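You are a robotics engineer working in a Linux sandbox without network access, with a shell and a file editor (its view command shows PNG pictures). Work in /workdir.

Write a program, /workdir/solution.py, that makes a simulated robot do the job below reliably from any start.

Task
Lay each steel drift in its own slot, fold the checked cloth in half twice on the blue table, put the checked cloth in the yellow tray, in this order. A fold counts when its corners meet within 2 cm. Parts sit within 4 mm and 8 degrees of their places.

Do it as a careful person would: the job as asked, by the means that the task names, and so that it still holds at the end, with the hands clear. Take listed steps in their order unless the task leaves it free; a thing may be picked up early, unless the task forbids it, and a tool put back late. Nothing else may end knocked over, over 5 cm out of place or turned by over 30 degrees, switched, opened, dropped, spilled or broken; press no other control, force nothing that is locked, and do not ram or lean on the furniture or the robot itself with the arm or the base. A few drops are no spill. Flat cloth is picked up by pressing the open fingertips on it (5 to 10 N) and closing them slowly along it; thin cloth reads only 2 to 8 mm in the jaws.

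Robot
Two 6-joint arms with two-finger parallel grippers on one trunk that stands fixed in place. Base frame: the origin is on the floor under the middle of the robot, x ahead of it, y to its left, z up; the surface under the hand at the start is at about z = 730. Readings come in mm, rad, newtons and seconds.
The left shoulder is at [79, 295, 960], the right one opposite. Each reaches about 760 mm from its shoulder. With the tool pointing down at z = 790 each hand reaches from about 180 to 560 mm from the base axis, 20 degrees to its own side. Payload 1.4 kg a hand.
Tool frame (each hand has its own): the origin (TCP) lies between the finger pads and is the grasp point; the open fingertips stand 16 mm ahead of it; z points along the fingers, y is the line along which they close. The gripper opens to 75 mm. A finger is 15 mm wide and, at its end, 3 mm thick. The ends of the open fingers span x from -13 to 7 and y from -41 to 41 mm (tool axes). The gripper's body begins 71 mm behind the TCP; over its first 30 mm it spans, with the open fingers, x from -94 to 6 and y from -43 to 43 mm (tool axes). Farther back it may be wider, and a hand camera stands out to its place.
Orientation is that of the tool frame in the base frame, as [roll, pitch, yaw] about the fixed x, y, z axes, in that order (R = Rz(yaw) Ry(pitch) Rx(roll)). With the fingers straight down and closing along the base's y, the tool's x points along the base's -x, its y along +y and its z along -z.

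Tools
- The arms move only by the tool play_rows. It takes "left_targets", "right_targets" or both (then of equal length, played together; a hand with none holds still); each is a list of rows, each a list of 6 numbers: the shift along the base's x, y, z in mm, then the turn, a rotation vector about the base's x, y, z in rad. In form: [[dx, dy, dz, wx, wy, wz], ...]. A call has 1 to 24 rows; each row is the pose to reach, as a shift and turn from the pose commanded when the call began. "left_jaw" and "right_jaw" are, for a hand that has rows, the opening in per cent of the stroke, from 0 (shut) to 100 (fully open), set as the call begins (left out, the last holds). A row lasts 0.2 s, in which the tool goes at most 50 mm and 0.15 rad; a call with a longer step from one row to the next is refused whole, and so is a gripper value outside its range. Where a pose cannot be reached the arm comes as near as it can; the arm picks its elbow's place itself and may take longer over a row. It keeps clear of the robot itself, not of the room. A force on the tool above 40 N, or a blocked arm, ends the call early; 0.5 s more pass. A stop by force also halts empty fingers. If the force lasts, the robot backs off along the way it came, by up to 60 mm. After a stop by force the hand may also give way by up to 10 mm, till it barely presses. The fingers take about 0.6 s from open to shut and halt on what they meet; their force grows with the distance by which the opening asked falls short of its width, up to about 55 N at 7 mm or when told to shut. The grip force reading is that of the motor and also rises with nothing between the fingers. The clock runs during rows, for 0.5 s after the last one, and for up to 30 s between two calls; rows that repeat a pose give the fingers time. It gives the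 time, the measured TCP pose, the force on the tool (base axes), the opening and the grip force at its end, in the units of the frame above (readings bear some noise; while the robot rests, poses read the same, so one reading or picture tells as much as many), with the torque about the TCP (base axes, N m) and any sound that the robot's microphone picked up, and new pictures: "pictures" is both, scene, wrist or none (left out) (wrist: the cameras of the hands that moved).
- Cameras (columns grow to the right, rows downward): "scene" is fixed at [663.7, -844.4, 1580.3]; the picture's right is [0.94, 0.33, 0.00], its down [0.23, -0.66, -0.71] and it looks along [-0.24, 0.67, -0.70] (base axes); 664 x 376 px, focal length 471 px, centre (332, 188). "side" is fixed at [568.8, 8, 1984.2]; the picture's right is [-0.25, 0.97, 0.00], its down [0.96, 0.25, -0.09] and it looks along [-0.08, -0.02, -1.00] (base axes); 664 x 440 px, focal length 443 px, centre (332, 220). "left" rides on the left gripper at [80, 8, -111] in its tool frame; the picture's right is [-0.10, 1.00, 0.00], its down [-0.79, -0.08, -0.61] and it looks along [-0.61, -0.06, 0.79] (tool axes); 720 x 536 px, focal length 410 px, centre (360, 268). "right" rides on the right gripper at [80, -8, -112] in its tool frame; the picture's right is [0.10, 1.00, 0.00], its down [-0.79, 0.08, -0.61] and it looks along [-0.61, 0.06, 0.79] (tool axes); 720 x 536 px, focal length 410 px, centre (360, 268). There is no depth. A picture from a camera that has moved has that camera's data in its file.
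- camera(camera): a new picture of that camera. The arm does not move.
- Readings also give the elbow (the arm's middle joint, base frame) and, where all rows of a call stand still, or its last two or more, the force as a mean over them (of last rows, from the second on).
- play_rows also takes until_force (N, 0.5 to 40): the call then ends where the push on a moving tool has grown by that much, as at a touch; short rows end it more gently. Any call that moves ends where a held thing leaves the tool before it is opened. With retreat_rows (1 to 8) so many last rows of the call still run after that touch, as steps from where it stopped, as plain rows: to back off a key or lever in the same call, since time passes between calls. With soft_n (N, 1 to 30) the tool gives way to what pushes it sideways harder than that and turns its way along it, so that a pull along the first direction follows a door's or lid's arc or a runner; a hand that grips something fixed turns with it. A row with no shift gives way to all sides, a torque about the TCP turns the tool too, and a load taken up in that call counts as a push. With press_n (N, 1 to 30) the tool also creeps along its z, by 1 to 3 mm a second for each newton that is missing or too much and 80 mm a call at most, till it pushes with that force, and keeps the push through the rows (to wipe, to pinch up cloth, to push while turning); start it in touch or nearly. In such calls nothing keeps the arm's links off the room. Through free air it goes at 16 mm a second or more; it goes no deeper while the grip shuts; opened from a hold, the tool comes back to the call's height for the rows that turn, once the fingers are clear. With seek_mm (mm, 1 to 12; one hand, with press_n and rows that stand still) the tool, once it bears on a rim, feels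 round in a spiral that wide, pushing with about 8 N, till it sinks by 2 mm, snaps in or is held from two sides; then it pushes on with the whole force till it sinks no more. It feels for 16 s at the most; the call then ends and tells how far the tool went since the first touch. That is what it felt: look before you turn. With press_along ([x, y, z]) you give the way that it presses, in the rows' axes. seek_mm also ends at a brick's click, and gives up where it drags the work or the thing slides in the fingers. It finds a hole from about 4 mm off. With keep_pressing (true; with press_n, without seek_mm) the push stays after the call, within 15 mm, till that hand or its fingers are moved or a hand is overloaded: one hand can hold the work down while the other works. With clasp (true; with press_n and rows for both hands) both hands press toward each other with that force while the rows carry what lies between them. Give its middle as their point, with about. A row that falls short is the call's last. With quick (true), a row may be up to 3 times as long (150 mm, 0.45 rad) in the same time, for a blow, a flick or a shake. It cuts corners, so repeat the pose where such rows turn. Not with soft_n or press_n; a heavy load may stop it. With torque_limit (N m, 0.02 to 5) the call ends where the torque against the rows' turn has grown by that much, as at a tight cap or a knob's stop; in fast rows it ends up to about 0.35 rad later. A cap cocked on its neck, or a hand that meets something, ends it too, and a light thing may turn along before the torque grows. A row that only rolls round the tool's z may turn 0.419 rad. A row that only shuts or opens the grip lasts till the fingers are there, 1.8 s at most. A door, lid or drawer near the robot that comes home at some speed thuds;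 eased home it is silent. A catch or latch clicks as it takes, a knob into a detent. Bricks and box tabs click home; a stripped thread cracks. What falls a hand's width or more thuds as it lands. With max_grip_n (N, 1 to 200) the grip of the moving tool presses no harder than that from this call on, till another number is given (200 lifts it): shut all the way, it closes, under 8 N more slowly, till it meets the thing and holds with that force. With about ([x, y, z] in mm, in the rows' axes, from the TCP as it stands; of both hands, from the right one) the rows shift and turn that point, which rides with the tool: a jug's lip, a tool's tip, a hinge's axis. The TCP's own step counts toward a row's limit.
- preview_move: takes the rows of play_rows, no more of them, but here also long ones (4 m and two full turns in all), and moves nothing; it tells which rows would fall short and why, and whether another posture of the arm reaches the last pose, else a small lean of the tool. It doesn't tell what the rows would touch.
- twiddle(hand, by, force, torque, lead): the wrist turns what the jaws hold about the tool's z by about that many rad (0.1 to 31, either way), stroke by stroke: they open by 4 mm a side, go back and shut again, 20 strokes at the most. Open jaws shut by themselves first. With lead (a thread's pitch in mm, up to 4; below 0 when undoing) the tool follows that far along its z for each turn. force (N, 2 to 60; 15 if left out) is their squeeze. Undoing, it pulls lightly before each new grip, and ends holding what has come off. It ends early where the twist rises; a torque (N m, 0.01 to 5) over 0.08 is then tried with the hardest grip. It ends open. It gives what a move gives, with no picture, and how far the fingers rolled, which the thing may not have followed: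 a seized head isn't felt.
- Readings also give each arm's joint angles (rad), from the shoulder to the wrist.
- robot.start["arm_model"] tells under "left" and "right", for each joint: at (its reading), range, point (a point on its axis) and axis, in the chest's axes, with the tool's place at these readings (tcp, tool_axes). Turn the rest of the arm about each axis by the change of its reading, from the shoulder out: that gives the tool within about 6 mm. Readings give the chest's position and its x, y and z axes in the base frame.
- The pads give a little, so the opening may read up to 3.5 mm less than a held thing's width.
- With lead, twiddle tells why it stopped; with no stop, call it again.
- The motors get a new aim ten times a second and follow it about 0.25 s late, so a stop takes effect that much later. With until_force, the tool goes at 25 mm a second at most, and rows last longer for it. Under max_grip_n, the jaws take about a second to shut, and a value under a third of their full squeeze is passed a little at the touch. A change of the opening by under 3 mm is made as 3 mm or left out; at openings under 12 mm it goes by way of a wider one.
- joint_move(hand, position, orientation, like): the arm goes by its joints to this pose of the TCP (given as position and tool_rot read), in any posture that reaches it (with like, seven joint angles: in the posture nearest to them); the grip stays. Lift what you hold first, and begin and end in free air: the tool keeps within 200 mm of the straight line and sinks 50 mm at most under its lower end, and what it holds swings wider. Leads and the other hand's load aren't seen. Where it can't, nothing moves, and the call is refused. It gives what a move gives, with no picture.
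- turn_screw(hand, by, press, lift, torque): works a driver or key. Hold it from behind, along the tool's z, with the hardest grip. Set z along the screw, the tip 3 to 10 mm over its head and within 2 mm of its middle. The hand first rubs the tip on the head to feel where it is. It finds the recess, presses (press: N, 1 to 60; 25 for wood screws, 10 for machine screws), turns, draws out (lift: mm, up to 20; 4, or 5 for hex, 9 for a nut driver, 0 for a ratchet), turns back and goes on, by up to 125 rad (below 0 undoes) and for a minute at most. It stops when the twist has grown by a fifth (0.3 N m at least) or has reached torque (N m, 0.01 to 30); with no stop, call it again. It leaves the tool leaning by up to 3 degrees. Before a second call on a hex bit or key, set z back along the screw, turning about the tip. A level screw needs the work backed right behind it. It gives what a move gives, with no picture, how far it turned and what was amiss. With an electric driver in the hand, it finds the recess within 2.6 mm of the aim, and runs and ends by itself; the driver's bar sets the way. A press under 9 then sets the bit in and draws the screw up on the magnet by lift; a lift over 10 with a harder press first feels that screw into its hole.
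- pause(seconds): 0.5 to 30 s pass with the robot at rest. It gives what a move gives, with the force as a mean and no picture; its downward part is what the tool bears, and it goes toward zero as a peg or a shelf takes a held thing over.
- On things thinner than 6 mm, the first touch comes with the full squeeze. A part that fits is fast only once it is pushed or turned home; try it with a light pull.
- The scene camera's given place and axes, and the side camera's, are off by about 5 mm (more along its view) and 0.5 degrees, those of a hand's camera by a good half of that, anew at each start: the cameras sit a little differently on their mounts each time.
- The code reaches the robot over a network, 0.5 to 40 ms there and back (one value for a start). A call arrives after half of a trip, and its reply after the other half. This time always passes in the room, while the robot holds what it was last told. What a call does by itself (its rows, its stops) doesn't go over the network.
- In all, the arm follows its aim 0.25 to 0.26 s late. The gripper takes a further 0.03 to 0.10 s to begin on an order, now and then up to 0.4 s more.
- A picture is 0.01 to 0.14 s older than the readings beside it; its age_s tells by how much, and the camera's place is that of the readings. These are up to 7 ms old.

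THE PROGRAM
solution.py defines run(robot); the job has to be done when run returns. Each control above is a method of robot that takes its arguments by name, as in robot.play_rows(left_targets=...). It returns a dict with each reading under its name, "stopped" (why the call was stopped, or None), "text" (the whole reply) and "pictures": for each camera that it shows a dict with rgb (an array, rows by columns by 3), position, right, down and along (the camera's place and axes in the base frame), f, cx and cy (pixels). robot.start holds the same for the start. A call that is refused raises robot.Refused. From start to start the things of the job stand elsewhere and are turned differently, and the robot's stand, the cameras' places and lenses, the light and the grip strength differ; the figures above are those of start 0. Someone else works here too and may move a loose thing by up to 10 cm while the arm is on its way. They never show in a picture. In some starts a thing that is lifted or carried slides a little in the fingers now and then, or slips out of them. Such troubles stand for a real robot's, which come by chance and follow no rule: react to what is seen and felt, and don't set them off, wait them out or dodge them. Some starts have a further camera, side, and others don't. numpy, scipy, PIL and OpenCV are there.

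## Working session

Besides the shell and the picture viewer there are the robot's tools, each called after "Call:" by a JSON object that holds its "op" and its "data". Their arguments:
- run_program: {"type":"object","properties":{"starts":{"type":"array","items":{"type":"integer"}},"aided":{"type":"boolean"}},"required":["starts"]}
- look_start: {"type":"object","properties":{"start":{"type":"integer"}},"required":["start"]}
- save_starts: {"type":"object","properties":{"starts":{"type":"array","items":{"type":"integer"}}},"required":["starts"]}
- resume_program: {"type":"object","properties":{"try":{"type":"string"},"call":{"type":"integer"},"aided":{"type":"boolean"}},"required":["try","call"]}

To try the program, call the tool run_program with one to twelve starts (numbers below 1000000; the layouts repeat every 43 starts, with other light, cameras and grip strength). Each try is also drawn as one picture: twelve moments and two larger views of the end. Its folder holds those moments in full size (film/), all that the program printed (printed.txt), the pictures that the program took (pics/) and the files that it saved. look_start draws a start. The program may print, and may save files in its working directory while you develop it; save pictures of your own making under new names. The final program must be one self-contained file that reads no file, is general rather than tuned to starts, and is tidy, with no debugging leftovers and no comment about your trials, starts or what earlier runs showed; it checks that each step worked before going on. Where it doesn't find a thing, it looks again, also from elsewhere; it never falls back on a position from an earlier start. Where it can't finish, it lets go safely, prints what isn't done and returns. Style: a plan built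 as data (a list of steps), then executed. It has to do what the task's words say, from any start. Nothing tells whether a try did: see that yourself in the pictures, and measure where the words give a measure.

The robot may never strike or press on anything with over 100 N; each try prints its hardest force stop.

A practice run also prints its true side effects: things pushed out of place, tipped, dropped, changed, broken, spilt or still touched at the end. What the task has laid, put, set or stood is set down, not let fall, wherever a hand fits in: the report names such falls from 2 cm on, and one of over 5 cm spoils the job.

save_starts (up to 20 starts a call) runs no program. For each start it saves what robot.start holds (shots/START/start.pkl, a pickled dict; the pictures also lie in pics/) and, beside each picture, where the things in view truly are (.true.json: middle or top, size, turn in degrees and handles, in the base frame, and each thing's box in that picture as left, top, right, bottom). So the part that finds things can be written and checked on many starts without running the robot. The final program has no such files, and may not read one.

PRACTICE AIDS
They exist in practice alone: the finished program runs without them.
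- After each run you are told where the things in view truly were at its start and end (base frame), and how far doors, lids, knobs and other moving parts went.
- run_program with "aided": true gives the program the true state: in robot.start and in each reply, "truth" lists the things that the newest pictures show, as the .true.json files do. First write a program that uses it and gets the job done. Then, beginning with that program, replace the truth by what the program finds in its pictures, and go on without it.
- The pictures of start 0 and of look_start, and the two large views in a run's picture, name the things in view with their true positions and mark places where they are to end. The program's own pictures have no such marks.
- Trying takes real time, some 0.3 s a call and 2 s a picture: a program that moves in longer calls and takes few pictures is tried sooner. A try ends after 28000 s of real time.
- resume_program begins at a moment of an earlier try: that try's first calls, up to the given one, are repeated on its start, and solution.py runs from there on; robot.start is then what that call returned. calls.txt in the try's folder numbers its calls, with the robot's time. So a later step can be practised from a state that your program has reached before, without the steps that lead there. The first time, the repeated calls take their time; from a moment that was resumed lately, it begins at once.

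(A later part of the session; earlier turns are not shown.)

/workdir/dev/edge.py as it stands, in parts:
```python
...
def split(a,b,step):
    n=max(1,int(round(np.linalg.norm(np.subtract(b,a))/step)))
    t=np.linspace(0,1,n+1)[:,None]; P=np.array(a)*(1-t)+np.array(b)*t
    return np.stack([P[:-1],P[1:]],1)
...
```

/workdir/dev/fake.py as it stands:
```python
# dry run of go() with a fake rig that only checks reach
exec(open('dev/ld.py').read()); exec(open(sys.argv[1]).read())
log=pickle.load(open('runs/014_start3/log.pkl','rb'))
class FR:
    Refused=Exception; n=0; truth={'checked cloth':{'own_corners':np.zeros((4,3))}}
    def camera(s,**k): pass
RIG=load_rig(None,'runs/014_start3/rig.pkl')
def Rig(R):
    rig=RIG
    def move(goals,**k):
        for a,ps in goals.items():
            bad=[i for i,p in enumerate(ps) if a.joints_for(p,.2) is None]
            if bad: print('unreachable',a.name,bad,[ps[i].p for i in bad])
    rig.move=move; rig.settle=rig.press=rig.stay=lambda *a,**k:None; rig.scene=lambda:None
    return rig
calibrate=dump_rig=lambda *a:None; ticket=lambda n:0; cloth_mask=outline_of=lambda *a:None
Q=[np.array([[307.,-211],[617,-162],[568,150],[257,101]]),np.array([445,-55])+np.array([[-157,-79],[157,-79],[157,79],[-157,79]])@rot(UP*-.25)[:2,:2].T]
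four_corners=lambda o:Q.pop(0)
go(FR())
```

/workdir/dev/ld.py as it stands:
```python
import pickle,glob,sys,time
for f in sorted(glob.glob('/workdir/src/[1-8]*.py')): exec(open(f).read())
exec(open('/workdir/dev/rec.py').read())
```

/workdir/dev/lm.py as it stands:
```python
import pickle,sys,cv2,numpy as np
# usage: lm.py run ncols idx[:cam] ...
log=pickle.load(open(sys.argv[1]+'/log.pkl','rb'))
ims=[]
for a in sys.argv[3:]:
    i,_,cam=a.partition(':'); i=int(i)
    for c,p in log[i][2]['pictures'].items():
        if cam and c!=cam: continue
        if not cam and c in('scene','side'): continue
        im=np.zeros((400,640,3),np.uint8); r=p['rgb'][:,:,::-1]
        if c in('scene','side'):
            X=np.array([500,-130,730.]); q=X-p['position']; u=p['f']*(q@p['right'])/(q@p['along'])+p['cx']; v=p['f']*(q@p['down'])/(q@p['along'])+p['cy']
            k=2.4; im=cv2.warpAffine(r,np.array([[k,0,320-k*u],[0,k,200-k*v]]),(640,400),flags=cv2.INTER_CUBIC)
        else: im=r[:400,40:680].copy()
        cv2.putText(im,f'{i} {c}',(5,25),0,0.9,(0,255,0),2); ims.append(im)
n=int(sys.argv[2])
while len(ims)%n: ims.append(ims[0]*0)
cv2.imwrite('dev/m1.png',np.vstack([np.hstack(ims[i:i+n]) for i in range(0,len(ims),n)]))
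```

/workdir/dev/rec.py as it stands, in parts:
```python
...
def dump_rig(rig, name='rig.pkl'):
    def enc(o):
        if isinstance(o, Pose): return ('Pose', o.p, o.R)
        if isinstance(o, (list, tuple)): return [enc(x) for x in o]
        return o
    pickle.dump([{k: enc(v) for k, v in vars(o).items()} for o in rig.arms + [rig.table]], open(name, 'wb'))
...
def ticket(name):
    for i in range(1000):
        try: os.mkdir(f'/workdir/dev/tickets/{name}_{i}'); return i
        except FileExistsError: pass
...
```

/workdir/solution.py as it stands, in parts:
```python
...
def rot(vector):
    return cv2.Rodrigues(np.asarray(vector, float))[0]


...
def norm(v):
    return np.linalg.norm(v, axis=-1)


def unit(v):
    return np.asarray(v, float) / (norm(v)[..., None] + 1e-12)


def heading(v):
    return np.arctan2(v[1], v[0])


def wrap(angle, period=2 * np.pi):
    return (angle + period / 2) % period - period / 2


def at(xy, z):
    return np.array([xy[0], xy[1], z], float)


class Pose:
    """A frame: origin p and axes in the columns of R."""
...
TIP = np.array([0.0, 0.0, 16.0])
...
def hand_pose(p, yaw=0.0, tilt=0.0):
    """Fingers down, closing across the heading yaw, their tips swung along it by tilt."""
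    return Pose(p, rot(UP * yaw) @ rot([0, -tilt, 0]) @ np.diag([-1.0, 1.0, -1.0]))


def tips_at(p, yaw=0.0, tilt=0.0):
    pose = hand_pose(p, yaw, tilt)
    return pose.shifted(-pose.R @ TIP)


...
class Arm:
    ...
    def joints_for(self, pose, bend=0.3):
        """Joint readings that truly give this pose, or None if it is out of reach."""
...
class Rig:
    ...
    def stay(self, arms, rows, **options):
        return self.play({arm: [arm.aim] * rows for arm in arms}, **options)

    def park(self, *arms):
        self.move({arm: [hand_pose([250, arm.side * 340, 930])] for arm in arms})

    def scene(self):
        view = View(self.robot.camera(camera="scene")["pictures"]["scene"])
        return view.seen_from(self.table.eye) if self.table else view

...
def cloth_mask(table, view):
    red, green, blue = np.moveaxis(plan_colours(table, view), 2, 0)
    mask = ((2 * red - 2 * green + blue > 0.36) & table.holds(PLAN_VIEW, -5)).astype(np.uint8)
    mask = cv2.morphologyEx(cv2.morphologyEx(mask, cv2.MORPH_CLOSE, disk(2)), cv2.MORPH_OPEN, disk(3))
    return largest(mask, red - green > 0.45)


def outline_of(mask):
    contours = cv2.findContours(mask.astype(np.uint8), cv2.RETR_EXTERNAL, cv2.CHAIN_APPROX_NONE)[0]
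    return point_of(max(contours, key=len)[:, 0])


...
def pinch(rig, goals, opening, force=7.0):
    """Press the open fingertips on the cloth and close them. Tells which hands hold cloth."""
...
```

Call:
{"op": "run_program", "data": {"starts": [3,21,27,7], "aided": true}}

```text
start 3: the program crashed; ended at 57 s after 30 calls; force stops 0; side effects: none; picture: runs/015_start3/film.png
truly, at the start (base frame, mm): long drift middle [367.0, 248.0, 738.0], turned 93.0 degrees; medium drift middle [320.0, 302.0, 738.0], turned -84.0 degrees; short drift middle [415.0, 275.0, 738.0], turned -85.0 degrees; stubby drift middle [533.0, 467.0, 738.0], turned -60.0 degrees; tiny drift middle [438.0, 168.0, 738.0], turned -88.0 degrees; checked cloth middle [435.0, -31.0, 731.0], its own corners [[257.0, 101.0, 731.0], [307.0, -211.0, 731.0], [617.0, -162.0, 731.0], [568.0, 150.0, 731.0]], 100% lying open; blue table top [545.0, 35.0, 730.0], turned -90.0 degrees; yellow tray top [479.0, -329.0, 734.0], turned -90.0 degrees; yellow tray middle [479.0, -329.0, 745.0], turned -90.0 degrees
truly, at the end (base frame, mm): long drift middle [367.0, 248.0, 738.0], turned 93.0 degrees; medium drift middle [320.0, 302.0, 738.0], turned -84.0 degrees; short drift middle [415.0, 275.0, 738.0], turned -85.0 degrees; stubby drift middle [533.0, 467.0, 738.0], turned -60.0 degrees; tiny drift middle [438.0, 168.0, 738.0], turned -88.0 degrees; checked cloth middle [435.0, -31.0, 731.0], its own corners [[257.0, 101.0, 731.0], [307.0, -211.0, 731.0], [617.0, -162.0, 731.0], [568.0, 150.0, 731.0]], 100% lying open; blue table top [545.0, 35.0, 730.0], turned -90.0 degrees; yellow tray top [479.0, -329.0, 734.0], turned -90.0 degrees; yellow tray middle [479.0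, -329.0, 745.0], turned -90.0 degrees
variant 3
  REACH 25
  REACH 26
  STOP 27 stopped in row 1 (left hand): the arm was blocked (forearm on the other arm); the commanded pose is now the measured one
  REACH 27
  REACH 28
  REACH 29
30 0.0 0.0
Traceback (most recent call last):
  File "solution.py", line 762, in run
    try: go(R)
         ~~^^^
  File "solution.py", line 781, in go
    play([row(M, psi, 0, 80, 0.1), row(M, psi, 0, 170, .17), row(N, p1, 60, 170, .33)], pace=15, pictures='both', hold=3)
    ~~~~^^^^^^^^^^^^^^^^^^^^^^^^^^^^^^^^^^^^^^^^^^^^^^^^^^^^^^^^^^^^^^^^^^^^^^^^^^^^^^^^^^^^^^^^^^^^^^^^^^^^^^^^^^^^^^^^^
  File "solution.py", line 773, in play
    def play(rows, **o): rig.move({a: [r[a] for r in rows] for a in rig.arms}, **o)
                         ~~~~~~~~^^^^^^^^^^^^^^^^^^^^^^^^^^^^^^^^^^^^^^^^^^^^^^^^^^
  File "solution.py", line 554, in move
    raise Trouble(f"a pose is out of the {arm.name} arm's reach")
<run_path>.Trouble: a pose is out of the left arm's reach

start 21: the program crashed; ended at 58 s after 30 calls; force stops 0; side effects: none; picture: runs/015_start21/film.png
truly, at the start (base frame, mm): long drift middle [411.0, 333.0, 738.0], turned -94.0 degrees; medium drift middle [276.0, 190.0, 738.0], turned 83.0 degrees; short drift middle [334.0, 220.0, 738.0], turned -89.0 degrees; stubby drift middle [289.0, 422.0, 738.0], turned -81.0 degrees; tiny drift middle [336.0, 382.0, 738.0], turned 85.0 degrees; checked cloth middle [435.0, -35.0, 731.0], its own corners [[262.0, 103.0, 731.0], [300.0, -210.0, 731.0], [612.0, -173.0, 731.0], [575.0, 141.0, 731.0]], 100% lying open; blue table top [495.0, 35.0, 730.0], turned -90.0 degrees; yellow tray top [471.0, -320.0, 734.0], turned -88.0 degrees; yellow tray middle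 [471.0, -320.0, 745.0], turned -88.0 degrees
truly, at the end (base frame, mm): long drift middle [411.0, 333.0, 738.0], turned -94.0 degrees; medium drift middle [276.0, 190.0, 738.0], turned 83.0 degrees; short drift middle [334.0, 220.0, 738.0], turned -89.0 degrees; stubby drift middle [289.0, 422.0, 738.0], turned -81.0 degrees; tiny drift middle [336.0, 382.0, 738.0], turned 85.0 degrees; checked cloth middle [435.0, -35.0, 731.0], its own corners [[262.0, 103.0, 731.0], [300.0, -210.0, 731.0], [612.0, -173.0, 731.0], [575.0, 141.0, 731.0]], 100% lying open; blue table top [495.0, 35.0, 730.0], turned -90.0 degrees; yellow tray top [471.0, -320.0, 734.0], turned -88.0 degrees; yellow tray middle [471.0, -320.0, 745.0], turned -88.0 degrees
variant 0
  REACH 25
  REACH 26
  REACH 27
  REACH 28
  STOP 29 stopped in row 1 (left hand): the arm was blocked (forearm on the other arm); the commanded pose is now the measured one
  REACH 29
30 0.0 0.0
Traceback (most recent call last):
  File "solution.py", line 762, in run
    try: go(R)
         ~~^^^
  File "solution.py", line 781, in go
    play([row(M, psi, 0, 80, 0.1), row(M, psi, 0, 170, .17), row(N, p1, 60, 170, .33)], pace=15, pictures='both', hold=3)
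    ~~~~^^^^^^^^^^^^^^^^^^^^^^^^^^^^^^^^^^^^^^^^^^^^^^^^^^^^^^^^^^^^^^^^^^^^^^^^^^^^^^^^^^^^^^^^^^^^^^^^^^^^^^^^^^^^^^^^^
  File "solution.py", line 773, in play
    def play(rows, **o): rig.move({a: [r[a] for r in rows] for a in rig.arms}, **o)
                         ~~~~~~~~^^^^^^^^^^^^^^^^^^^^^^^^^^^^^^^^^^^^^^^^^^^^^^^^^^
  File "solution.py", line 554, in move
    raise Trouble(f"a pose is out of the {arm.name} arm's reach")
<run_path>.Trouble: a pose is out of the left arm's reach

start 27: the program crashed; ended at 58 s after 30 calls; force stops 0; side effects: none; picture: runs/015_start27/film.png
truly, at the start (base frame, mm): long drift middle [310.0, 280.0, 738.0], turned -90.0 degrees; medium drift middle [254.0, 292.0, 738.0], turned -103.0 degrees; short drift middle [398.0, 389.0, 738.0], turned -84.0 degrees; stubby drift middle [393.0, 242.0, 738.0], turned -107.0 degrees; tiny drift middle [330.0, 140.0, 738.0], turned -30.0 degrees; checked cloth middle [435.0, -35.0, 731.0], its own corners [[262.0, 103.0, 731.0], [300.0, -210.0, 731.0], [612.0, -173.0, 731.0], [575.0, 141.0, 731.0]], 100% lying open; blue table top [495.0, 35.0, 730.0], turned -90.0 degrees; yellow tray top [396.0, -344.0, 734.0], turned -92.0 degrees; yellow tray middle [396.0, -344.0, 745.0], turned -92.0 degrees
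truly, at the end (base frame, mm): long drift middle [310.0, 280.0, 738.0], turned -90.0 degrees; medium drift middle [254.0, 292.0, 738.0], turned -103.0 degrees; short drift middle [398.0, 389.0, 738.0], turned -84.0 degrees; stubby drift middle [393.0, 242.0, 738.0], turned -107.0 degrees; tiny drift middle [330.0, 140.0, 738.0], turned -30.0 degrees; checked cloth middle [435.0, -35.0, 731.0], its own corners [[262.0, 103.0, 731.0], [300.0, -210.0, 731.0], [612.0, -173.0, 731.0], [575.0, 141.0, 731.0]], 100% lying open; blue table top [495.0, 35.0, 730.0], turned -90.0 degrees; yellow tray top [396.0, -344.0, 734.0], turned -92.0 degrees; yellow tray middle [396.0, -344.0, 745.0], turned -92.0 degrees
variant 2
  REACH 25
  REACH 26
  REACH 27
  REACH 28
  REACH 29
30 0.0 0.0
Traceback (most recent call last):
  File "solution.py", line 762, in run
    try: go(R)
         ~~^^^
  File "solution.py", line 781, in go
    play([row(M, psi, 0, 80, 0.1), row(M, psi, 0, 170, .17), row(N, p1, 60, 170, .33)], pace=15, pictures='both', hold=3)
    ~~~~^^^^^^^^^^^^^^^^^^^^^^^^^^^^^^^^^^^^^^^^^^^^^^^^^^^^^^^^^^^^^^^^^^^^^^^^^^^^^^^^^^^^^^^^^^^^^^^^^^^^^^^^^^^^^^^^^
  File "solution.py", line 773, in play
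    def play(rows, **o): rig.move({a: [r[a] for r in rows] for a in rig.arms}, **o)
                         ~~~~~~~~^^^^^^^^^^^^^^^^^^^^^^^^^^^^^^^^^^^^^^^^^^^^^^^^^^
  File "solution.py", line 554, in move
    raise Trouble(f"a pose is out of the {arm.name} arm's reach")
<run_path>.Trouble: a pose is out of the left arm's reach

start 7: the program crashed; ended at 58 s after 30 calls; force stops 0; side effects: none; picture: runs/015_start7/film.png
truly, at the start (base frame, mm): long drift middle [369.0, 307.0, 738.0], turned -93.0 degrees; medium drift middle [327.0, 388.0, 738.0], turned 93.0 degrees; short drift middle [294.0, 167.0, 738.0], turned -71.0 degrees; stubby drift middle [411.0, 354.0, 738.0], turned 89.0 degrees; tiny drift middle [372.0, 166.0, 738.0], turned 68.0 degrees; checked cloth middle [448.0, -38.0, 731.0], its own corners [[283.0, 110.0, 731.0], [303.0, -205.0, 731.0], [616.0, -186.0, 731.0], [598.0, 129.0, 731.0]], 100% lying open; blue table top [545.0, 35.0, 730.0], turned -90.0 degrees; yellow tray top [461.0, -355.0, 734.0], turned -92.0 degrees; yellow tray middle [461.0, -355.0, 745.0], turned -92.0 degrees
truly, at the end (base frame, mm): long drift middle [369.0, 307.0, 738.0], turned -93.0 degrees; medium drift middle [327.0, 388.0, 738.0], turned 93.0 degrees; short drift middle [294.0, 167.0, 738.0], turned -71.0 degrees; stubby drift middle [411.0, 354.0, 738.0], turned 89.0 degrees; tiny drift middle [372.0, 166.0, 738.0], turned 68.0 degrees; checked cloth middle [448.0, -38.0, 731.0], its own corners [[283.0, 110.0, 731.0], [303.0, -205.0, 731.0], [616.0, -186.0, 731.0], [598.0, 129.0, 731.0]], 100% lying open; blue table top [545.0, 35.0, 730.0], turned -90.0 degrees; yellow tray top [461.0, -355.0, 734.0], turned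 -92.0 degrees; yellow tray middle [461.0, -355.0, 745.0], turned -92.0 degrees
variant 1
  REACH 25
  REACH 26
  REACH 27
  REACH 28
  REACH 29
30 0.0 0.0
Traceback (most recent call last):
  File "solution.py", line 762, in run
    try: go(R)
         ~~^^^
  File "solution.py", line 781, in go
    play([row(M, psi, 0, 80, 0.1), row(M, psi, 0, 170, .17), row(N, p1, 60, 170, .33)], pace=15, pictures='both', hold=3)
    ~~~~^^^^^^^^^^^^^^^^^^^^^^^^^^^^^^^^^^^^^^^^^^^^^^^^^^^^^^^^^^^^^^^^^^^^^^^^^^^^^^^^^^^^^^^^^^^^^^^^^^^^^^^^^^^^^^^^^
  File "solution.py", line 773, in play
    def play(rows, **o): rig.move({a: [r[a] for r in rows] for a in rig.arms}, **o)
                         ~~~~~~~~^^^^^^^^^^^^^^^^^^^^^^^^^^^^^^^^^^^^^^^^^^^^^^^^^^
  File "solution.py", line 554, in move
    raise Trouble(f"a pose is out of the {arm.name} arm's reach")
<run_path>.Trouble: a pose is out of the left arm's reach
```

```bash
cd /workdir && python3 - <<'E'
import pickle,re
log=pickle.load(open('runs/015_start3/log.pkl','rb'))
for i in (25,26,27): 
    o=log[i][2]; print(i,[l[:330] for l in o['text'].split('\n') if 'reach' in l or 'stopped' in l], o['left_position'],o['left_elbow'],o['right_position'],o['right_elbow'])
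E
ls runs/015_start3/film; python3 -c "
import cv2,glob
f=sorted(glob.glob('/workdir/runs/015_start3/film/*'))[-3]
im=cv2.imread(f);print(f,im.shape);cv2.imwrite('/workdir/dev/m1.png',im)"
```

```text
25 ['left hand out of reach, approached as far as the arm can: row 13 (row 13: the arm would meet the other arm; short by 8.0 mm and 0.0 rad)'] [334.7, 46.3, 861.3] [185.1, 205.1, 1185.9] [566.7, -20.2, 818.0] [274.1, -173.0, 1091.8]
26 ['left hand out of reach, approached as far as the arm can: row 1 (row 1: the arm would meet the other arm; short by 21.0 mm and 0.0 rad)', 'right hand out of reach, approached as far as the arm can: row 1 (row 1: the arm would meet the other arm; short by 8.0 mm and 0.0 rad)'] [332.6, 41.9, 856.4] [186.2, 202.2, 1184.0] [566.6, -20.8, 813.3] [275.0, -173.1, 1090.0]
27 ['left hand out of reach, approached as far as the arm can: row 1 (row 1: the arm would meet the other arm; short by 20.0 mm and 0.0 rad)', 'right hand out of reach, approached as far as the arm can: row 1 (row 1: the arm would meet the other arm; short by 8.0 mm and 0.0 rad)', 'stopped in row 1 (left hand): the arm was blocked (forearm on the other arm); the commanded pose is now the measured one'] [332.5, 43.0, 856.9] [187.1, 202.1, 1184.0] [567.4, -21.9, 813.6] [275.0, -174.0, 1090.0]
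00_0s.png
01_3s.png
02_8s.png
03_15s.png
04_22s.png
05_28s.png
06_28s.png
07_35s.png
08_45s.png
09_52s.png
10_57s.png
11_57s.png
/workdir/runs/015_start3/film/09_52s.png (400, 640, 3)
```

View /workdir/dev/m1.png

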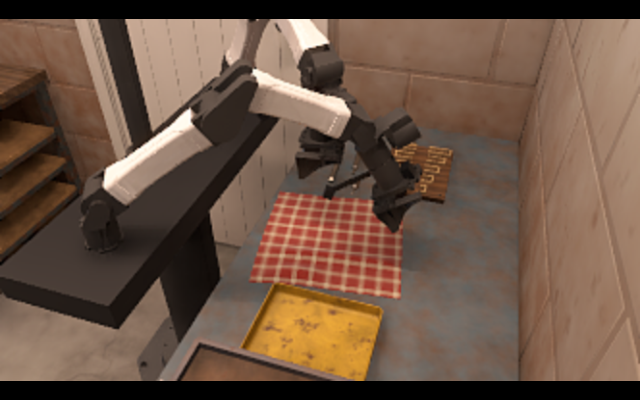

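```bash
cd /workdir && cat > dev/e11.py <<'E'
def leaned(p, yaw, tilt, line, lean):
    R = rot(at(line, 0) * lean) @ hand_pose(p, yaw, tilt).R
    return Pose(p - R @ TIP, R)
def way(a): return np.array([np.cos(a), np.sin(a)])
def go(R):
    k = ticket('e'); OFF, F2, T2 = [(0, 8, .1), (-15, 8, .1), (0, 12, .1), (15, 10, .1)][k]; print('variant', k)
    rig = Rig(R); calibrate(rig); dump_rig(rig); L, Rr = rig.arms; W = 55; HALF = 132
    def truth(tag):
        c = np.array(R.truth['checked cloth']['own_corners']); print(R.n, tag, (c - c[0])[1:, :2].astype(int).tolist(), R.truth['checked cloth'].get('top_z'), int(norm(c[:, None] - c).max()), Rr.opening)
    def play(rows, **o): rig.move({a: [r[a] for r in rows] for a in rig.arms}, **o)
    C = four_corners(outline_of(cloth_mask(rig.table, rig.scene())))
    ex = unit(C[1] - C[0] + C[2] - C[3]); ey = np.array([-ex[1], ex[0]]); M = C.mean(0)
    def row(s, h, lean): return {a: leaned(at(M + s * ex + a.side * HALF * ey, 731 + h), heading(-a.side * ey), .3, ey, -lean) for a in rig.arms}
    pinch(rig, row(0, 0, 0), W)
    M = M + [0, 10]
    play([row(0, 80, 0), row(0, 170, 0.2), row(130, 170, .55)], pace=15, hold=3)
    play([row(115, 135, .55), row(70, 120, .55), row(0, 60, .55), row(-60, 14, .5), row(-85, 12, .5)], pace=15)
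    rig.stay(rig.arms, 4, jaw=20)
    play([row(-110, 22, .4), row(-100, 120, 0)], pace=15); rig.park(*rig.arms); sc = rig.scene(); truth('fold1'); dump_rig(rig, 'rig2.pkl')
    C = four_corners(outline_of(cloth_mask(rig.table, sc))); M = C.mean(0)
    ey = unit(C[3] - C[0] + C[2] - C[1]); ex = np.array([ey[1], -ey[0]]); a = Rr
    pinch(rig, {a: tips_at(at(M + OFF * ex, 733), heading(ex), T2)}, 75, F2); rig.stay([a], 1, pictures='both'); truth('pinched')
    rig.move({a: [tips_at(at(M, 731 + h), heading(ex), T2) for h in (80, 190)]}, pace=15)
    def row(s, h, lean): return leaned(at([600 - s, -80], 731 + h), np.pi / 2, T2, [0, 1], -lean)
    long = [(20, 140), (90, 125), (170, 70), (230, 20), (275, 15)]
    for name, path, lean, pace in [('long', long, .6, 15), ('short', [(30, 130), (110, 70), (180, 20)], .6, 15), ('fast', long, .6, 45), ('lean', long, .9, 15)]:
        rig.move({a: [row(130, 190, .4), row(0, 185, .7)]}, pace=20, hold=4)
        rig.move({a: [row(s, h, max(lean, .7 - s / 200) if s < 250 else .5) for s, h in path]}, pace=pace, pictures='both'); truth(name)
    rig.stay([a], 4, jaw=30)
    rig.move({a: [row(300, 30, .4), row(280, 120, 0)]}); rig.park(a); sc = rig.scene(); truth('fold2')
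E
cat src/[1-6]*.py dev/rec.py dev/e11.py > solution.py
sed -i 's/^Q=.*/Q=[np.array([[307.,-211],[617,-162],[568,150],[257,101]]),np.array([435,-35])+np.array([[-79,-157],[79,-157],[79,157],[-79,157]])]/' dev/fake.py; python3 dev/fake.py dev/e11.py | grep unre
```

```text
(no output)
```

Call:
{"op": "run_program", "data": {"starts": [3,21,27,7], "aided": true}}

```text
start 3: the program ran to its end; ended at 145 s after 58 calls; force stops 0; side effects: none; picture: runs/016_start3/film.png
truly, at the start (base frame, mm): long drift middle [367.0, 248.0, 738.0], turned 93.0 degrees; medium drift middle [320.0, 302.0, 738.0], turned -84.0 degrees; short drift middle [415.0, 275.0, 738.0], turned -85.0 degrees; stubby drift middle [533.0, 467.0, 738.0], turned -60.0 degrees; tiny drift middle [438.0, 168.0, 738.0], turned -88.0 degrees; checked cloth middle [435.0, -31.0, 731.0], its own corners [[257.0, 101.0, 731.0], [307.0, -211.0, 731.0], [617.0, -162.0, 731.0], [568.0, 150.0, 731.0]], 100% lying open; blue table top [545.0, 35.0, 730.0], turned -90.0 degrees; yellow tray top [479.0, -329.0, 734.0], turned -90.0 degrees; yellow tray middle [479.0, -329.0, 745.0], turned -90.0 degrees
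truly, at the end (base frame, mm): long drift middle [367.0, 248.0, 738.0], turned 93.0 degrees; medium drift middle [320.0, 302.0, 738.0], turned -84.0 degrees; short drift middle [415.0, 275.0, 738.0], turned -85.0 degrees; stubby drift middle [533.0, 467.0, 738.0], turned -60.0 degrees; tiny drift middle [438.0, 168.0, 738.0], turned -88.0 degrees; checked cloth middle [368.0, -81.0, 739.0], its own corners [[466.0, -26.0, 731.0], [469.0, -33.0, 732.0], [461.0, -26.0, 744.0], [376.0, -38.0, 731.0]], 25% lying open; blue table top [545.0, 35.0, 730.0], turned -90.0 degrees; yellow tray top [479.0, -329.0, 734.0], turned -90.0 degrees; yellow tray middle [479.0, -329.0, 745.0], turned -90.0 degrees
variant 0
36 fold1 [[40, -316], [44, -317], [3, 0]] 736.0 320 19.8
43 pinched [[62, -284], [65, -285], [3, 0]] 764.0 292 6.2
47 long [[4, 0], [-2, 8], [-90, 2]] 780.0 94 4.0
49 short [[5, -3], [-2, 0], [-109, -33]] 784.0 117 4.0
51 fast [[4, -7], [-5, -5], [-100, -16]] 780.0 104 4.0
54 lean [[3, -7], [-9, -3], [-91, -12]] 782.0 94 4.0
58 fold2 [[3, -7], [-5, 0], [-90, -12]] 764.0 93 30.1

start 21: the program ran to its end; ended at 142 s after 57 calls; force stops 0; side effects: none; picture: runs/016_start21/film.png
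truly, at the start (base frame, mm): long drift middle [411.0, 333.0, 738.0], turned -94.0 degrees; medium drift middle [276.0, 190.0, 738.0], turned 83.0 degrees; short drift middle [334.0, 220.0, 738.0], turned -89.0 degrees; stubby drift middle [289.0, 422.0, 738.0], turned -81.0 degrees; tiny drift middle [336.0, 382.0, 738.0], turned 85.0 degrees; checked cloth middle [435.0, -35.0, 731.0], its own corners [[262.0, 103.0, 731.0], [300.0, -210.0, 731.0], [612.0, -173.0, 731.0], [575.0, 141.0, 731.0]], 100% lying open; blue table top [495.0, 35.0, 730.0], turned -90.0 degrees; yellow tray top [471.0, -320.0, 734.0], turned -88.0 degrees; yellow tray middle [471.0, -320.0, 745.0], turned -88.0 degrees
truly, at the end (base frame, mm): long drift middle [411.0, 333.0, 738.0], turned -94.0 degrees; medium drift middle [276.0, 190.0, 738.0], turned 83.0 degrees; short drift middle [334.0, 220.0, 738.0], turned -89.0 degrees; stubby drift middle [289.0, 422.0, 738.0], turned -81.0 degrees; tiny drift middle [336.0, 382.0, 738.0], turned 85.0 degrees; checked cloth middle [373.0, -76.0, 738.0], its own corners [[475.0, -52.0, 731.0], [479.0, -34.0, 731.0], [462.0, -4.0, 731.0], [452.0, -75.0, 731.0]], 27% lying open; blue table top [495.0, 35.0, 730.0], turned -90.0 degrees; yellow tray top [471.0, -320.0, 734.0], turned -88.0 degrees; yellow tray middle [471.0, -320.0, 745.0], turned -88.0 degrees
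variant 1
36 fold1 [[28, -317], [32, -318], [4, -1]] 733.0 319 19.8
42 pinched [[22, -286], [25, -286], [3, 0]] 760.0 287 3.6
46 long [[5, 18], [-2, 18], [-12, -25]] 768.0 46 3.5
48 short [[2, 16], [-5, 26], [-22, -21]] 770.0 49 3.5
50 fast [[4, 11], [-9, 31], [-19, -27]] 768.0 58 3.6
53 lean [[4, 17], [-13, 47], [-23, -23]] 774.0 70 3.5
57 fold2 [[4, 18], [-13, 48], [-23, -23]] 776.0 71 29.5

start 27: the program ran to its end; ended at 148 s after 58 calls; force stops 0; side effects: none; picture: runs/016_start27/film.png
truly, at the start (base frame, mm): long drift middle [310.0, 280.0, 738.0], turned -90.0 degrees; medium drift middle [254.0, 292.0, 738.0], turned -103.0 degrees; short drift middle [398.0, 389.0, 738.0], turned -84.0 degrees; stubby drift middle [393.0, 242.0, 738.0], turned -107.0 degrees; tiny drift middle [330.0, 140.0, 738.0], turned -30.0 degrees; checked cloth middle [435.0, -35.0, 731.0], its own corners [[262.0, 103.0, 731.0], [300.0, -210.0, 731.0], [612.0, -173.0, 731.0], [575.0, 141.0, 731.0]], 100% lying open; blue table top [495.0, 35.0, 730.0], turned -90.0 degrees; yellow tray top [396.0, -344.0, 734.0], turned -92.0 degrees; yellow tray middle [396.0, -344.0, 745.0], turned -92.0 degrees
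truly, at the end (base frame, mm): long drift middle [310.0, 280.0, 738.0], turned -90.0 degrees; medium drift middle [254.0, 292.0, 738.0], turned -103.0 degrees; short drift middle [398.0, 389.0, 738.0], turned -84.0 degrees; stubby drift middle [393.0, 242.0, 738.0], turned -107.0 degrees; tiny drift middle [324.0, 144.0, 738.0], turned -31.0 degrees; checked cloth middle [390.0, -75.0, 737.0], its own corners [[473.0, -4.0, 731.0], [475.0, -4.0, 738.0], [433.0, 33.0, 731.0], [369.0, -84.0, 731.0]], 28% lying open; blue table top [495.0, 35.0, 730.0], turned -90.0 degrees; yellow tray top [396.0, -344.0, 734.0], turned -92.0 degrees; yellow tray middle [396.0, -344.0, 745.0], turned -92.0 degrees
variant 2
36 fold1 [[51, -315], [54, -314], [-32, -9]] 765.0 319 19.8
43 pinched [[47, -264], [50, -262], [-23, -10]] 772.0 268 7.7
47 long [[1, 8], [-36, 37], [-109, -53]] 787.0 125 3.5
49 short [[4, 12], [-36, 48], [-110, -50]] 789.0 129 3.5
51 fast [[2, 5], [-39, 43], [-108, -53]] 786.0 124 3.5
54 lean [[2, 0], [-41, 36], [-103, -80]] 788.0 132 3.5
58 fold2 [[2, 0], [-40, 37], [-104, -80]] 769.0 133 29.6

start 7: the program crashed; ended at 90 s after 40 calls; force stops 0; side effects: wiper is still touched; picture: runs/016_start7/film.png
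truly, at the start (base frame, mm): long drift middle [369.0, 307.0, 738.0], turned -93.0 degrees; medium drift middle [327.0, 388.0, 738.0], turned 93.0 degrees; short drift middle [294.0, 167.0, 738.0], turned -71.0 degrees; stubby drift middle [411.0, 354.0, 738.0], turned 89.0 degrees; tiny drift middle [372.0, 166.0, 738.0], turned 68.0 degrees; checked cloth middle [448.0, -38.0, 731.0], its own corners [[283.0, 110.0, 731.0], [303.0, -205.0, 731.0], [616.0, -186.0, 731.0], [598.0, 129.0, 731.0]], 100% lying open; blue table top [545.0, 35.0, 730.0], turned -90.0 degrees; yellow tray top [461.0, -355.0, 734.0], turned -92.0 degrees; yellow tray middle [461.0, -355.0, 745.0], turned -92.0 degrees
truly, at the end (base frame, mm): long drift middle [369.0, 307.0, 738.0], turned -93.0 degrees; medium drift middle [327.0, 388.0, 738.0], turned 93.0 degrees; short drift middle [294.0, 167.0, 738.0], turned -71.0 degrees; stubby drift middle [411.0, 354.0, 738.0], turned 89.0 degrees; tiny drift middle [372.0, 166.0, 738.0], turned 68.0 degrees; checked cloth middle [422.0, -29.0, 735.0], its own corners [[461.0, 117.0, 731.0], [490.0, -158.0, 731.0], [493.0, -160.0, 732.0], [469.0, 103.0, 733.0]], 40% lying open; blue table top [545.0, 35.0, 730.0], turned -90.0 degrees; yellow tray top [461.0, -355.0, 734.0], turned -92.0 degrees; yellow tray middle [461.0, -355.0, 745.0], turned -92.0 degrees
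variant 3
35 fold1 [[18, -317], [20, -320], [3, -2]] 735.0 320 20.3
40 pinched [[29, -275], [32, -277], [8, -14]] 774.0 278 7.7
Traceback (most recent call last):
  File "solution.py", line 762, in run
    try: go(R)
         ~~^^^
  File "solution.py", line 786, in go
    rig.move({a: [tips_at(at(M, 731 + h), heading(ex), T2) for h in (80, 190)]}, pace=15)
    ~~~~~~~~^^^^^^^^^^^^^^^^^^^^^^^^^^^^^^^^^^^^^^^^^^^^^^^^^^^^^^^^^^^^^^^^^^^^^^^^^^^^^
  File "solution.py", line 554, in move
    raise Trouble(f"a pose is out of the {arm.name} arm's reach")
<run_path>.Trouble: a pose is out of the right arm's reach
```

```bash
cd /workdir && python3 dev/lm.py runs/016_start3 3 36:scene 43:right 47:right 57:scene 58:scene; cp dev/m1.png dev/m2.png;  python3 dev/lm.py runs/016_start21 3 42:right 46:right 57:scene; python3 -c "
import cv2,numpy as np
a=cv2.imread('dev/m2.png');b=cv2.imread('dev/m1.png');cv2.imwrite('dev/m1.png',cv2.resize(np.vstack([a,b]),None,fx=.75,fy=.75,interpolation=cv2.INTER_AREA))"
```

```text
(no output)
```

View /workdir/dev/m1.png

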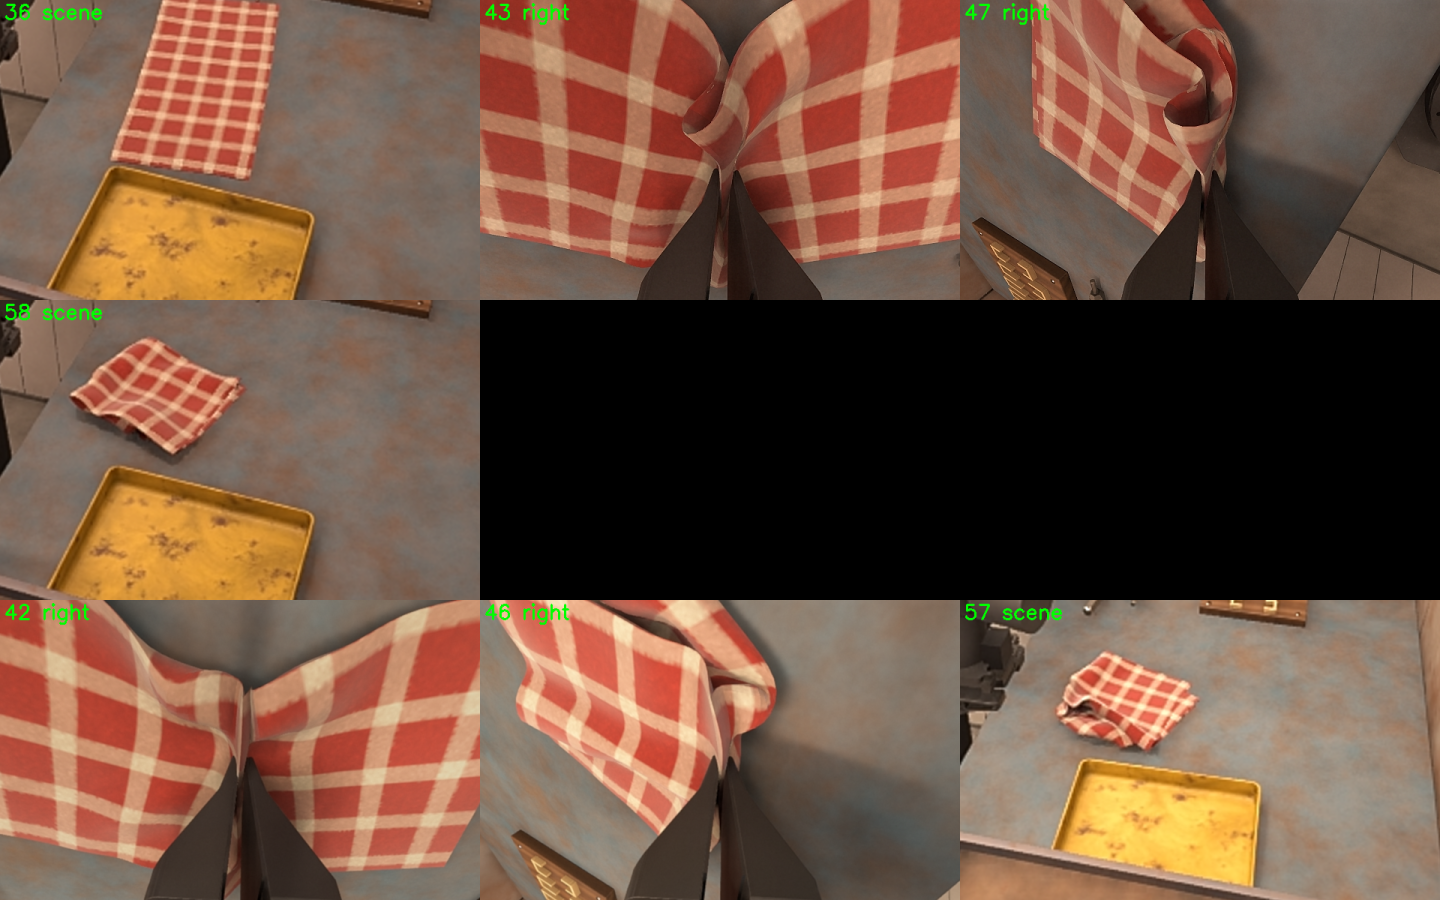

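```bash
cd /workdir && cat > dev/e12.py <<'E'
def way(a): return np.array([np.cos(a), np.sin(a)])
def leaned(p, yaw, tilt, toward, lean):
    R = rot(at(way(toward - np.pi / 2), 0) * lean) @ hand_pose(p, yaw, tilt).R
    return Pose(p - R @ TIP, R)
def fit(a, p, yaw, tilt, toward, lean):
    for l in sorted(np.arange(-.3, .85, .05), key=lambda l: abs(l - lean)):
        pose = leaned(p, yaw, tilt, toward, l)
        if a.joints_for(pose, .3) is not None:
            if abs(l - lean) > .06 and DRY: print('  lean', a.name, p, lean, round(l, 2))
            return pose
    return leaned(p, yaw, tilt, toward, lean)
DRY = False
def go(R):
    k = ticket('f'); W2, F2, HALF2, T2 = [(75, 8, 62, .5), (60, 8, 62, .5), (75, 11, 64, .45), (60, 11, 60, .55)][k]; print('variant', k)
    rig = Rig(R); calibrate(rig); dump_rig(rig); L, Rr = rig.arms; W = 55; HALF = 132
    def truth(tag):
        c = np.array(R.truth['checked cloth']['own_corners']); print(R.n, tag, (c - c[0])[1:, :2].astype(int).tolist(), R.truth['checked cloth'].get('top_z'), int(norm(c[:, None] - c).max()), L.opening, Rr.opening)
    def play(rows, **o): rig.move({a: [r[a] for r in rows] for a in rig.arms}, **o)
    C = four_corners(outline_of(cloth_mask(rig.table, rig.scene())))
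    t0 = heading(C[1] - C[0] + C[2] - C[3]); M = C.mean(0)
    def row(M, t, s, h, lean): return {a: fit(a, at(M + s * way(t) + a.side * HALF * way(t + np.pi / 2), 731 + h), t - np.pi / 2, .1, t, lean) for a in rig.arms}
    pinch(rig, row(M, t0, 0, 0, 0), W)
    N = np.array([450, 15]); t = np.radians(60)
    play([row(M, t0, 0, 80, 0), row(M, t0, 0, 170, 0.2), row(N, (t + t0) / 2, 40, 170, .4), row(N, t, 115, 170, .5)], pace=15, hold=3)
    play([row(N, t, s, h, l) for s, h, l in [(105, 135, .5), (65, 120, .5), (-5, 60, .5), (-60, 14, .45), (-80, 12, .45)]], pace=15)
    rig.stay(rig.arms, 4, jaw=20)
    play([row(N, t, -103, 22, .35), row(N, t, -90, 120, 0)], pace=15); rig.park(*rig.arms); sc = rig.scene(); truth('fold1'); dump_rig(rig, 'rig2.pkl')
    C = four_corners(outline_of(cloth_mask(rig.table, sc))); M = C.mean(0); d = [C[1] - C[0] + C[2] - C[3], C[3] - C[0] + C[2] - C[1]]
    t0 = wrap(heading(max(d, key=norm)), np.pi)
    def row(M, t, s, h, lean): return {a: fit(a, at(M + s * way(t) + a.side * HALF2 * way(t + np.pi / 2), 732 + h), t - a.side * np.pi / 2, T2, t, lean) for a in rig.arms}
    pinch(rig, row(M, t0, 0, 0, 0), W2, F2); rig.stay(rig.arms, 1, pictures='both'); truth('pinched')
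    N = np.array([440, -20]); t = 0
    play([row(M, t0, 0, 80, 0.1), row(M, t0, 0, 170, 0.3), row(N, t, 115, 170, .5)], pace=15, hold=3, pictures='both')
    play([row(N, t, s, h, l) for s, h, l in [(105, 135, .5), (65, 120, .5), (-5, 60, .5), (-60, 16, .45), (-80, 14, .45)]], pace=15, pictures='both'); truth('down')
    rig.stay(rig.arms, 4, jaw=24)
    play([row(N, t, -103, 24, .35), row(N, t, -90, 120, 0)], pace=15); rig.park(*rig.arms); sc = rig.scene(); truth('fold2'); dump_rig(rig, 'rig3.pkl')
E
cat src/[1-6]*.py dev/rec.py dev/e12.py > solution.py
sed -i 's/^Q=.*/DRY=True;Q=[np.array([[307.,-211],[617,-162],[568,150],[257,101]]),np.array([450,15])+np.array([[-157,-79],[157,-79],[157,79],[-157,79]])@rot(UP*-.52)[:2,:2].T]/' dev/fake.py; python3 dev/fake.py dev/e12.py
```

```text
variant 0
  lean right [621.82  48.59 901.  ] 0.5 0.75
  lean right [616.82  39.93 866.  ] 0.5 0.7
  lean left [305.68  29.04 745.  ] 0.45 0.35
  lean left [295.68  11.72 743.  ] 0.45 0.2
0 fold1 [[0, 0], [0, 0], [0, 0]] None 0 75.0 75.0
0 pinched [[0, 0], [0, 0], [0, 0]] None 0 75.0 75.0
0 down [[0, 0], [0, 0], [0, 0]] None 0 75.0 75.0
0 fold2 [[0, 0], [0, 0], [0, 0]] None 0 75.0 75.0
```

Call:
{"op": "run_program", "data": {"starts": [3,46,7,50], "aided": true}}

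```text
start 3: the program ran to its end; ended at 115 s after 50 calls; force stops 0; side effects: none; picture: runs/017_start3/film.png
truly, at the start (base frame, mm): long drift middle [367.0, 248.0, 738.0], turned 93.0 degrees; medium drift middle [320.0, 302.0, 738.0], turned -84.0 degrees; short drift middle [415.0, 275.0, 738.0], turned -85.0 degrees; stubby drift middle [533.0, 467.0, 738.0], turned -60.0 degrees; tiny drift middle [438.0, 168.0, 738.0], turned -88.0 degrees; checked cloth middle [435.0, -31.0, 731.0], its own corners [[257.0, 101.0, 731.0], [307.0, -211.0, 731.0], [617.0, -162.0, 731.0], [568.0, 150.0, 731.0]], 100% lying open; blue table top [545.0, 35.0, 730.0], turned -90.0 degrees; yellow tray top [479.0, -329.0, 734.0], turned -90.0 degrees; yellow tray middle [479.0, -329.0, 745.0], turned -90.0 degrees
truly, at the end (base frame, mm): long drift middle [367.0, 248.0, 738.0], turned 93.0 degrees; medium drift middle [320.0, 302.0, 738.0], turned -84.0 degrees; short drift middle [415.0, 275.0, 738.0], turned -85.0 degrees; stubby drift middle [533.0, 467.0, 738.0], turned -60.0 degrees; tiny drift middle [438.0, 168.0, 738.0], turned -88.0 degrees; checked cloth middle [406.0, -9.0, 737.0], its own corners [[487.0, 61.0, 731.0], [491.0, 58.0, 731.0], [470.0, 78.0, 731.0], [457.0, 68.0, 731.0]], 27% lying open; blue table top [545.0, 35.0, 730.0], turned -90.0 degrees; yellow tray top [479.0, -329.0, 734.0], turned -90.0 degrees; yellow tray middle [479.0, -329.0, 745.0], turned -90.0 degrees
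variant 0
  REACH 32
  REACH 34
36 fold1 [[269, -172], [271, -167], [3, 3]] 739.0 319 19.8 19.8
43 pinched [[231, -138], [216, -106], [14, -1]] 761.0 269 3.7 2.8
46 down [[4, -3], [-18, 17], [-30, 7]] 773.0 35 3.7 2.5
50 fold2 [[4, -3], [-17, 17], [-30, 7]] 767.0 35 23.6 23.6

start 46: the program ran to its end; ended at 117 s after 47 calls; force stops 0; side effects: none; picture: runs/017_start46/film.png
truly, at the start (base frame, mm): long drift middle [367.0, 248.0, 738.0], turned 93.0 degrees; medium drift middle [320.0, 302.0, 738.0], turned -84.0 degrees; short drift middle [415.0, 275.0, 738.0], turned -85.0 degrees; stubby drift middle [533.0, 467.0, 738.0], turned -60.0 degrees; tiny drift middle [438.0, 168.0, 738.0], turned -88.0 degrees; checked cloth middle [435.0, -31.0, 731.0], its own corners [[257.0, 101.0, 731.0], [307.0, -211.0, 731.0], [617.0, -162.0, 731.0], [568.0, 150.0, 731.0]], 100% lying open; blue table top [545.0, 35.0, 730.0], turned -90.0 degrees; yellow tray top [479.0, -329.0, 734.0], turned -90.0 degrees; yellow tray middle [479.0, -329.0, 745.0], turned -90.0 degrees
truly, at the end (base frame, mm): long drift middle [367.0, 248.0, 738.0], turned 93.0 degrees; medium drift middle [320.0, 302.0, 738.0], turned -84.0 degrees; short drift middle [415.0, 275.0, 738.0], turned -85.0 degrees; stubby drift middle [533.0, 467.0, 738.0], turned -60.0 degrees; tiny drift middle [438.0, 168.0, 738.0], turned -88.0 degrees; checked cloth middle [421.0, -28.0, 740.0], its own corners [[450.0, 3.0, 731.0], [531.0, -1.0, 731.0], [490.0, 56.0, 731.0], [463.0, 66.0, 731.0]], 30% lying open; blue table top [545.0, 35.0, 730.0], turned -90.0 degrees; yellow tray top [479.0, -329.0, 734.0], turned -90.0 degrees; yellow tray middle [479.0, -329.0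, 745.0], turned -90.0 degrees
variant 1
  REACH 29
  REACH 31
33 fold1 [[278, -142], [283, -142], [30, 34]] 751.0 316 19.8 19.8
40 pinched [[242, -115], [245, -116], [26, 34]] 755.0 271 3.0 2.5
43 down [[81, -4], [46, 49], [12, 64]] 769.0 96 2.8 2.5
47 fold2 [[81, -4], [40, 53], [13, 63]] 767.0 95 23.8 24.5

start 7: the program ran to its end; ended at 121 s after 50 calls; force stops 0; side effects: none; picture: runs/017_start7/film.png
truly, at the start (base frame, mm): long drift middle [369.0, 307.0, 738.0], turned -93.0 degrees; medium drift middle [327.0, 388.0, 738.0], turned 93.0 degrees; short drift middle [294.0, 167.0, 738.0], turned -71.0 degrees; stubby drift middle [411.0, 354.0, 738.0], turned 89.0 degrees; tiny drift middle [372.0, 166.0, 738.0], turned 68.0 degrees; checked cloth middle [448.0, -38.0, 731.0], its own corners [[283.0, 110.0, 731.0], [303.0, -205.0, 731.0], [616.0, -186.0, 731.0], [598.0, 129.0, 731.0]], 100% lying open; blue table top [545.0, 35.0, 730.0], turned -90.0 degrees; yellow tray top [461.0, -355.0, 734.0], turned -92.0 degrees; yellow tray middle [461.0, -355.0, 745.0], turned -92.0 degrees
truly, at the end (base frame, mm): long drift middle [369.0, 307.0, 738.0], turned -93.0 degrees; medium drift middle [327.0, 388.0, 738.0], turned 93.0 degrees; short drift middle [294.0, 167.0, 738.0], turned -71.0 degrees; stubby drift middle [411.0, 354.0, 738.0], turned 89.0 degrees; tiny drift middle [372.0, 166.0, 738.0], turned 68.0 degrees; checked cloth middle [453.0, 27.0, 743.0], its own corners [[404.0, 162.0, 731.0], [603.0, 12.0, 731.0], [488.0, 104.0, 758.0], [474.0, 27.0, 752.0]], 35% lying open; blue table top [545.0, 35.0, 730.0], turned -90.0 degrees; yellow tray top [461.0, -355.0, 734.0], turned -92.0 degrees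; yellow tray middle [461.0, -355.0, 745.0], turned -92.0 degrees
variant 2
  REACH 32
  REACH 34
36 fold1 [[267, -163], [271, -162], [7, 2]] 758.0 316 20.3 20.3
43 pinched [[223, -144], [225, -144], [10, -1]] 762.0 267 12.6 0.0
46 down [[199, -150], [84, -58], [69, -135]] 767.0 249 12.2 0.0
50 fold2 [[199, -150], [84, -58], [70, -135]] 766.0 249 24.5 24.1

start 50: the program ran to its end; ended at 113 s after 47 calls; force stops 0; side effects: none; picture: runs/017_start50/film.png
truly, at the start (base frame, mm): long drift middle [369.0, 307.0, 738.0], turned -93.0 degrees; medium drift middle [327.0, 388.0, 738.0], turned 93.0 degrees; short drift middle [294.0, 167.0, 738.0], turned -71.0 degrees; stubby drift middle [411.0, 354.0, 738.0], turned 89.0 degrees; tiny drift middle [372.0, 166.0, 738.0], turned 68.0 degrees; checked cloth middle [448.0, -38.0, 731.0], its own corners [[283.0, 110.0, 731.0], [303.0, -205.0, 731.0], [616.0, -186.0, 731.0], [598.0, 129.0, 731.0]], 100% lying open; blue table top [545.0, 35.0, 730.0], turned -90.0 degrees; yellow tray top [461.0, -355.0, 734.0], turned -92.0 degrees; yellow tray middle [461.0, -355.0, 745.0], turned -92.0 degrees
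truly, at the end (base frame, mm): long drift middle [369.0, 307.0, 738.0], turned -93.0 degrees; medium drift middle [327.0, 388.0, 738.0], turned 93.0 degrees; short drift middle [294.0, 167.0, 738.0], turned -71.0 degrees; stubby drift middle [411.0, 354.0, 738.0], turned 89.0 degrees; tiny drift middle [372.0, 166.0, 738.0], turned 68.0 degrees; checked cloth middle [434.0, -29.0, 738.0], its own corners [[486.0, -38.0, 731.0], [522.0, -12.0, 764.0], [480.0, 59.0, 739.0], [450.0, 23.0, 731.0]], 30% lying open; blue table top [545.0, 35.0, 730.0], turned -90.0 degrees; yellow tray top [461.0, -355.0, 734.0], turned -92.0 degrees; yellow tray middle [461.0, -355.0, 745.0], turned -92.0 degrees
variant 3
  REACH 29
  REACH 31
33 fold1 [[262, -170], [265, -166], [3, -2]] 764.0 313 19.9 19.9
40 pinched [[228, -146], [230, -144], [1, 1]] 758.0 271 2.7 3.9
43 down [[37, 26], [-5, 96], [-36, 61]] 767.0 96 2.7 3.5
47 fold2 [[36, 26], [-6, 97], [-36, 61]] 765.0 97 23.8 23.8
```

```bash
cd /workdir && python3 - <<'E'
import pickle
log=pickle.load(open('runs/017_start3/log.pkl','rb'))
for i in (32,34): print(i,[l[:250] for l in log[i][2]['text'].split('\n') if 'reach' in l])
E
python3 dev/lm.py runs/017_start3 4 36 36:scene 43 45:scene 50:scene; cp dev/m1.png dev/m2.png;  python3 dev/lm.py runs/017_start50 4 33:scene 40 42:scene ; python3 -c "
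import cv2,numpy as np
a=cv2.imread('dev/m2.png');b=cv2.imread('dev/m1.png');cv2.imwrite('dev/m1.png',cv2.resize(np.vstack([a,b]),None,fx=.7,fy=.7,interpolation=cv2.INTER_AREA))"
```

```text
32 ["left hand out of reach, approached as far as the arm can: row 20 (row 20: the arm would meet the robot's body; short by 4.0 mm and 0.017 rad)"]
34 ["left hand out of reach, approached as far as the arm can: row 1 (row 1: the arm would meet the robot's body; short by 12.0 mm and 0.017 rad)"]
```

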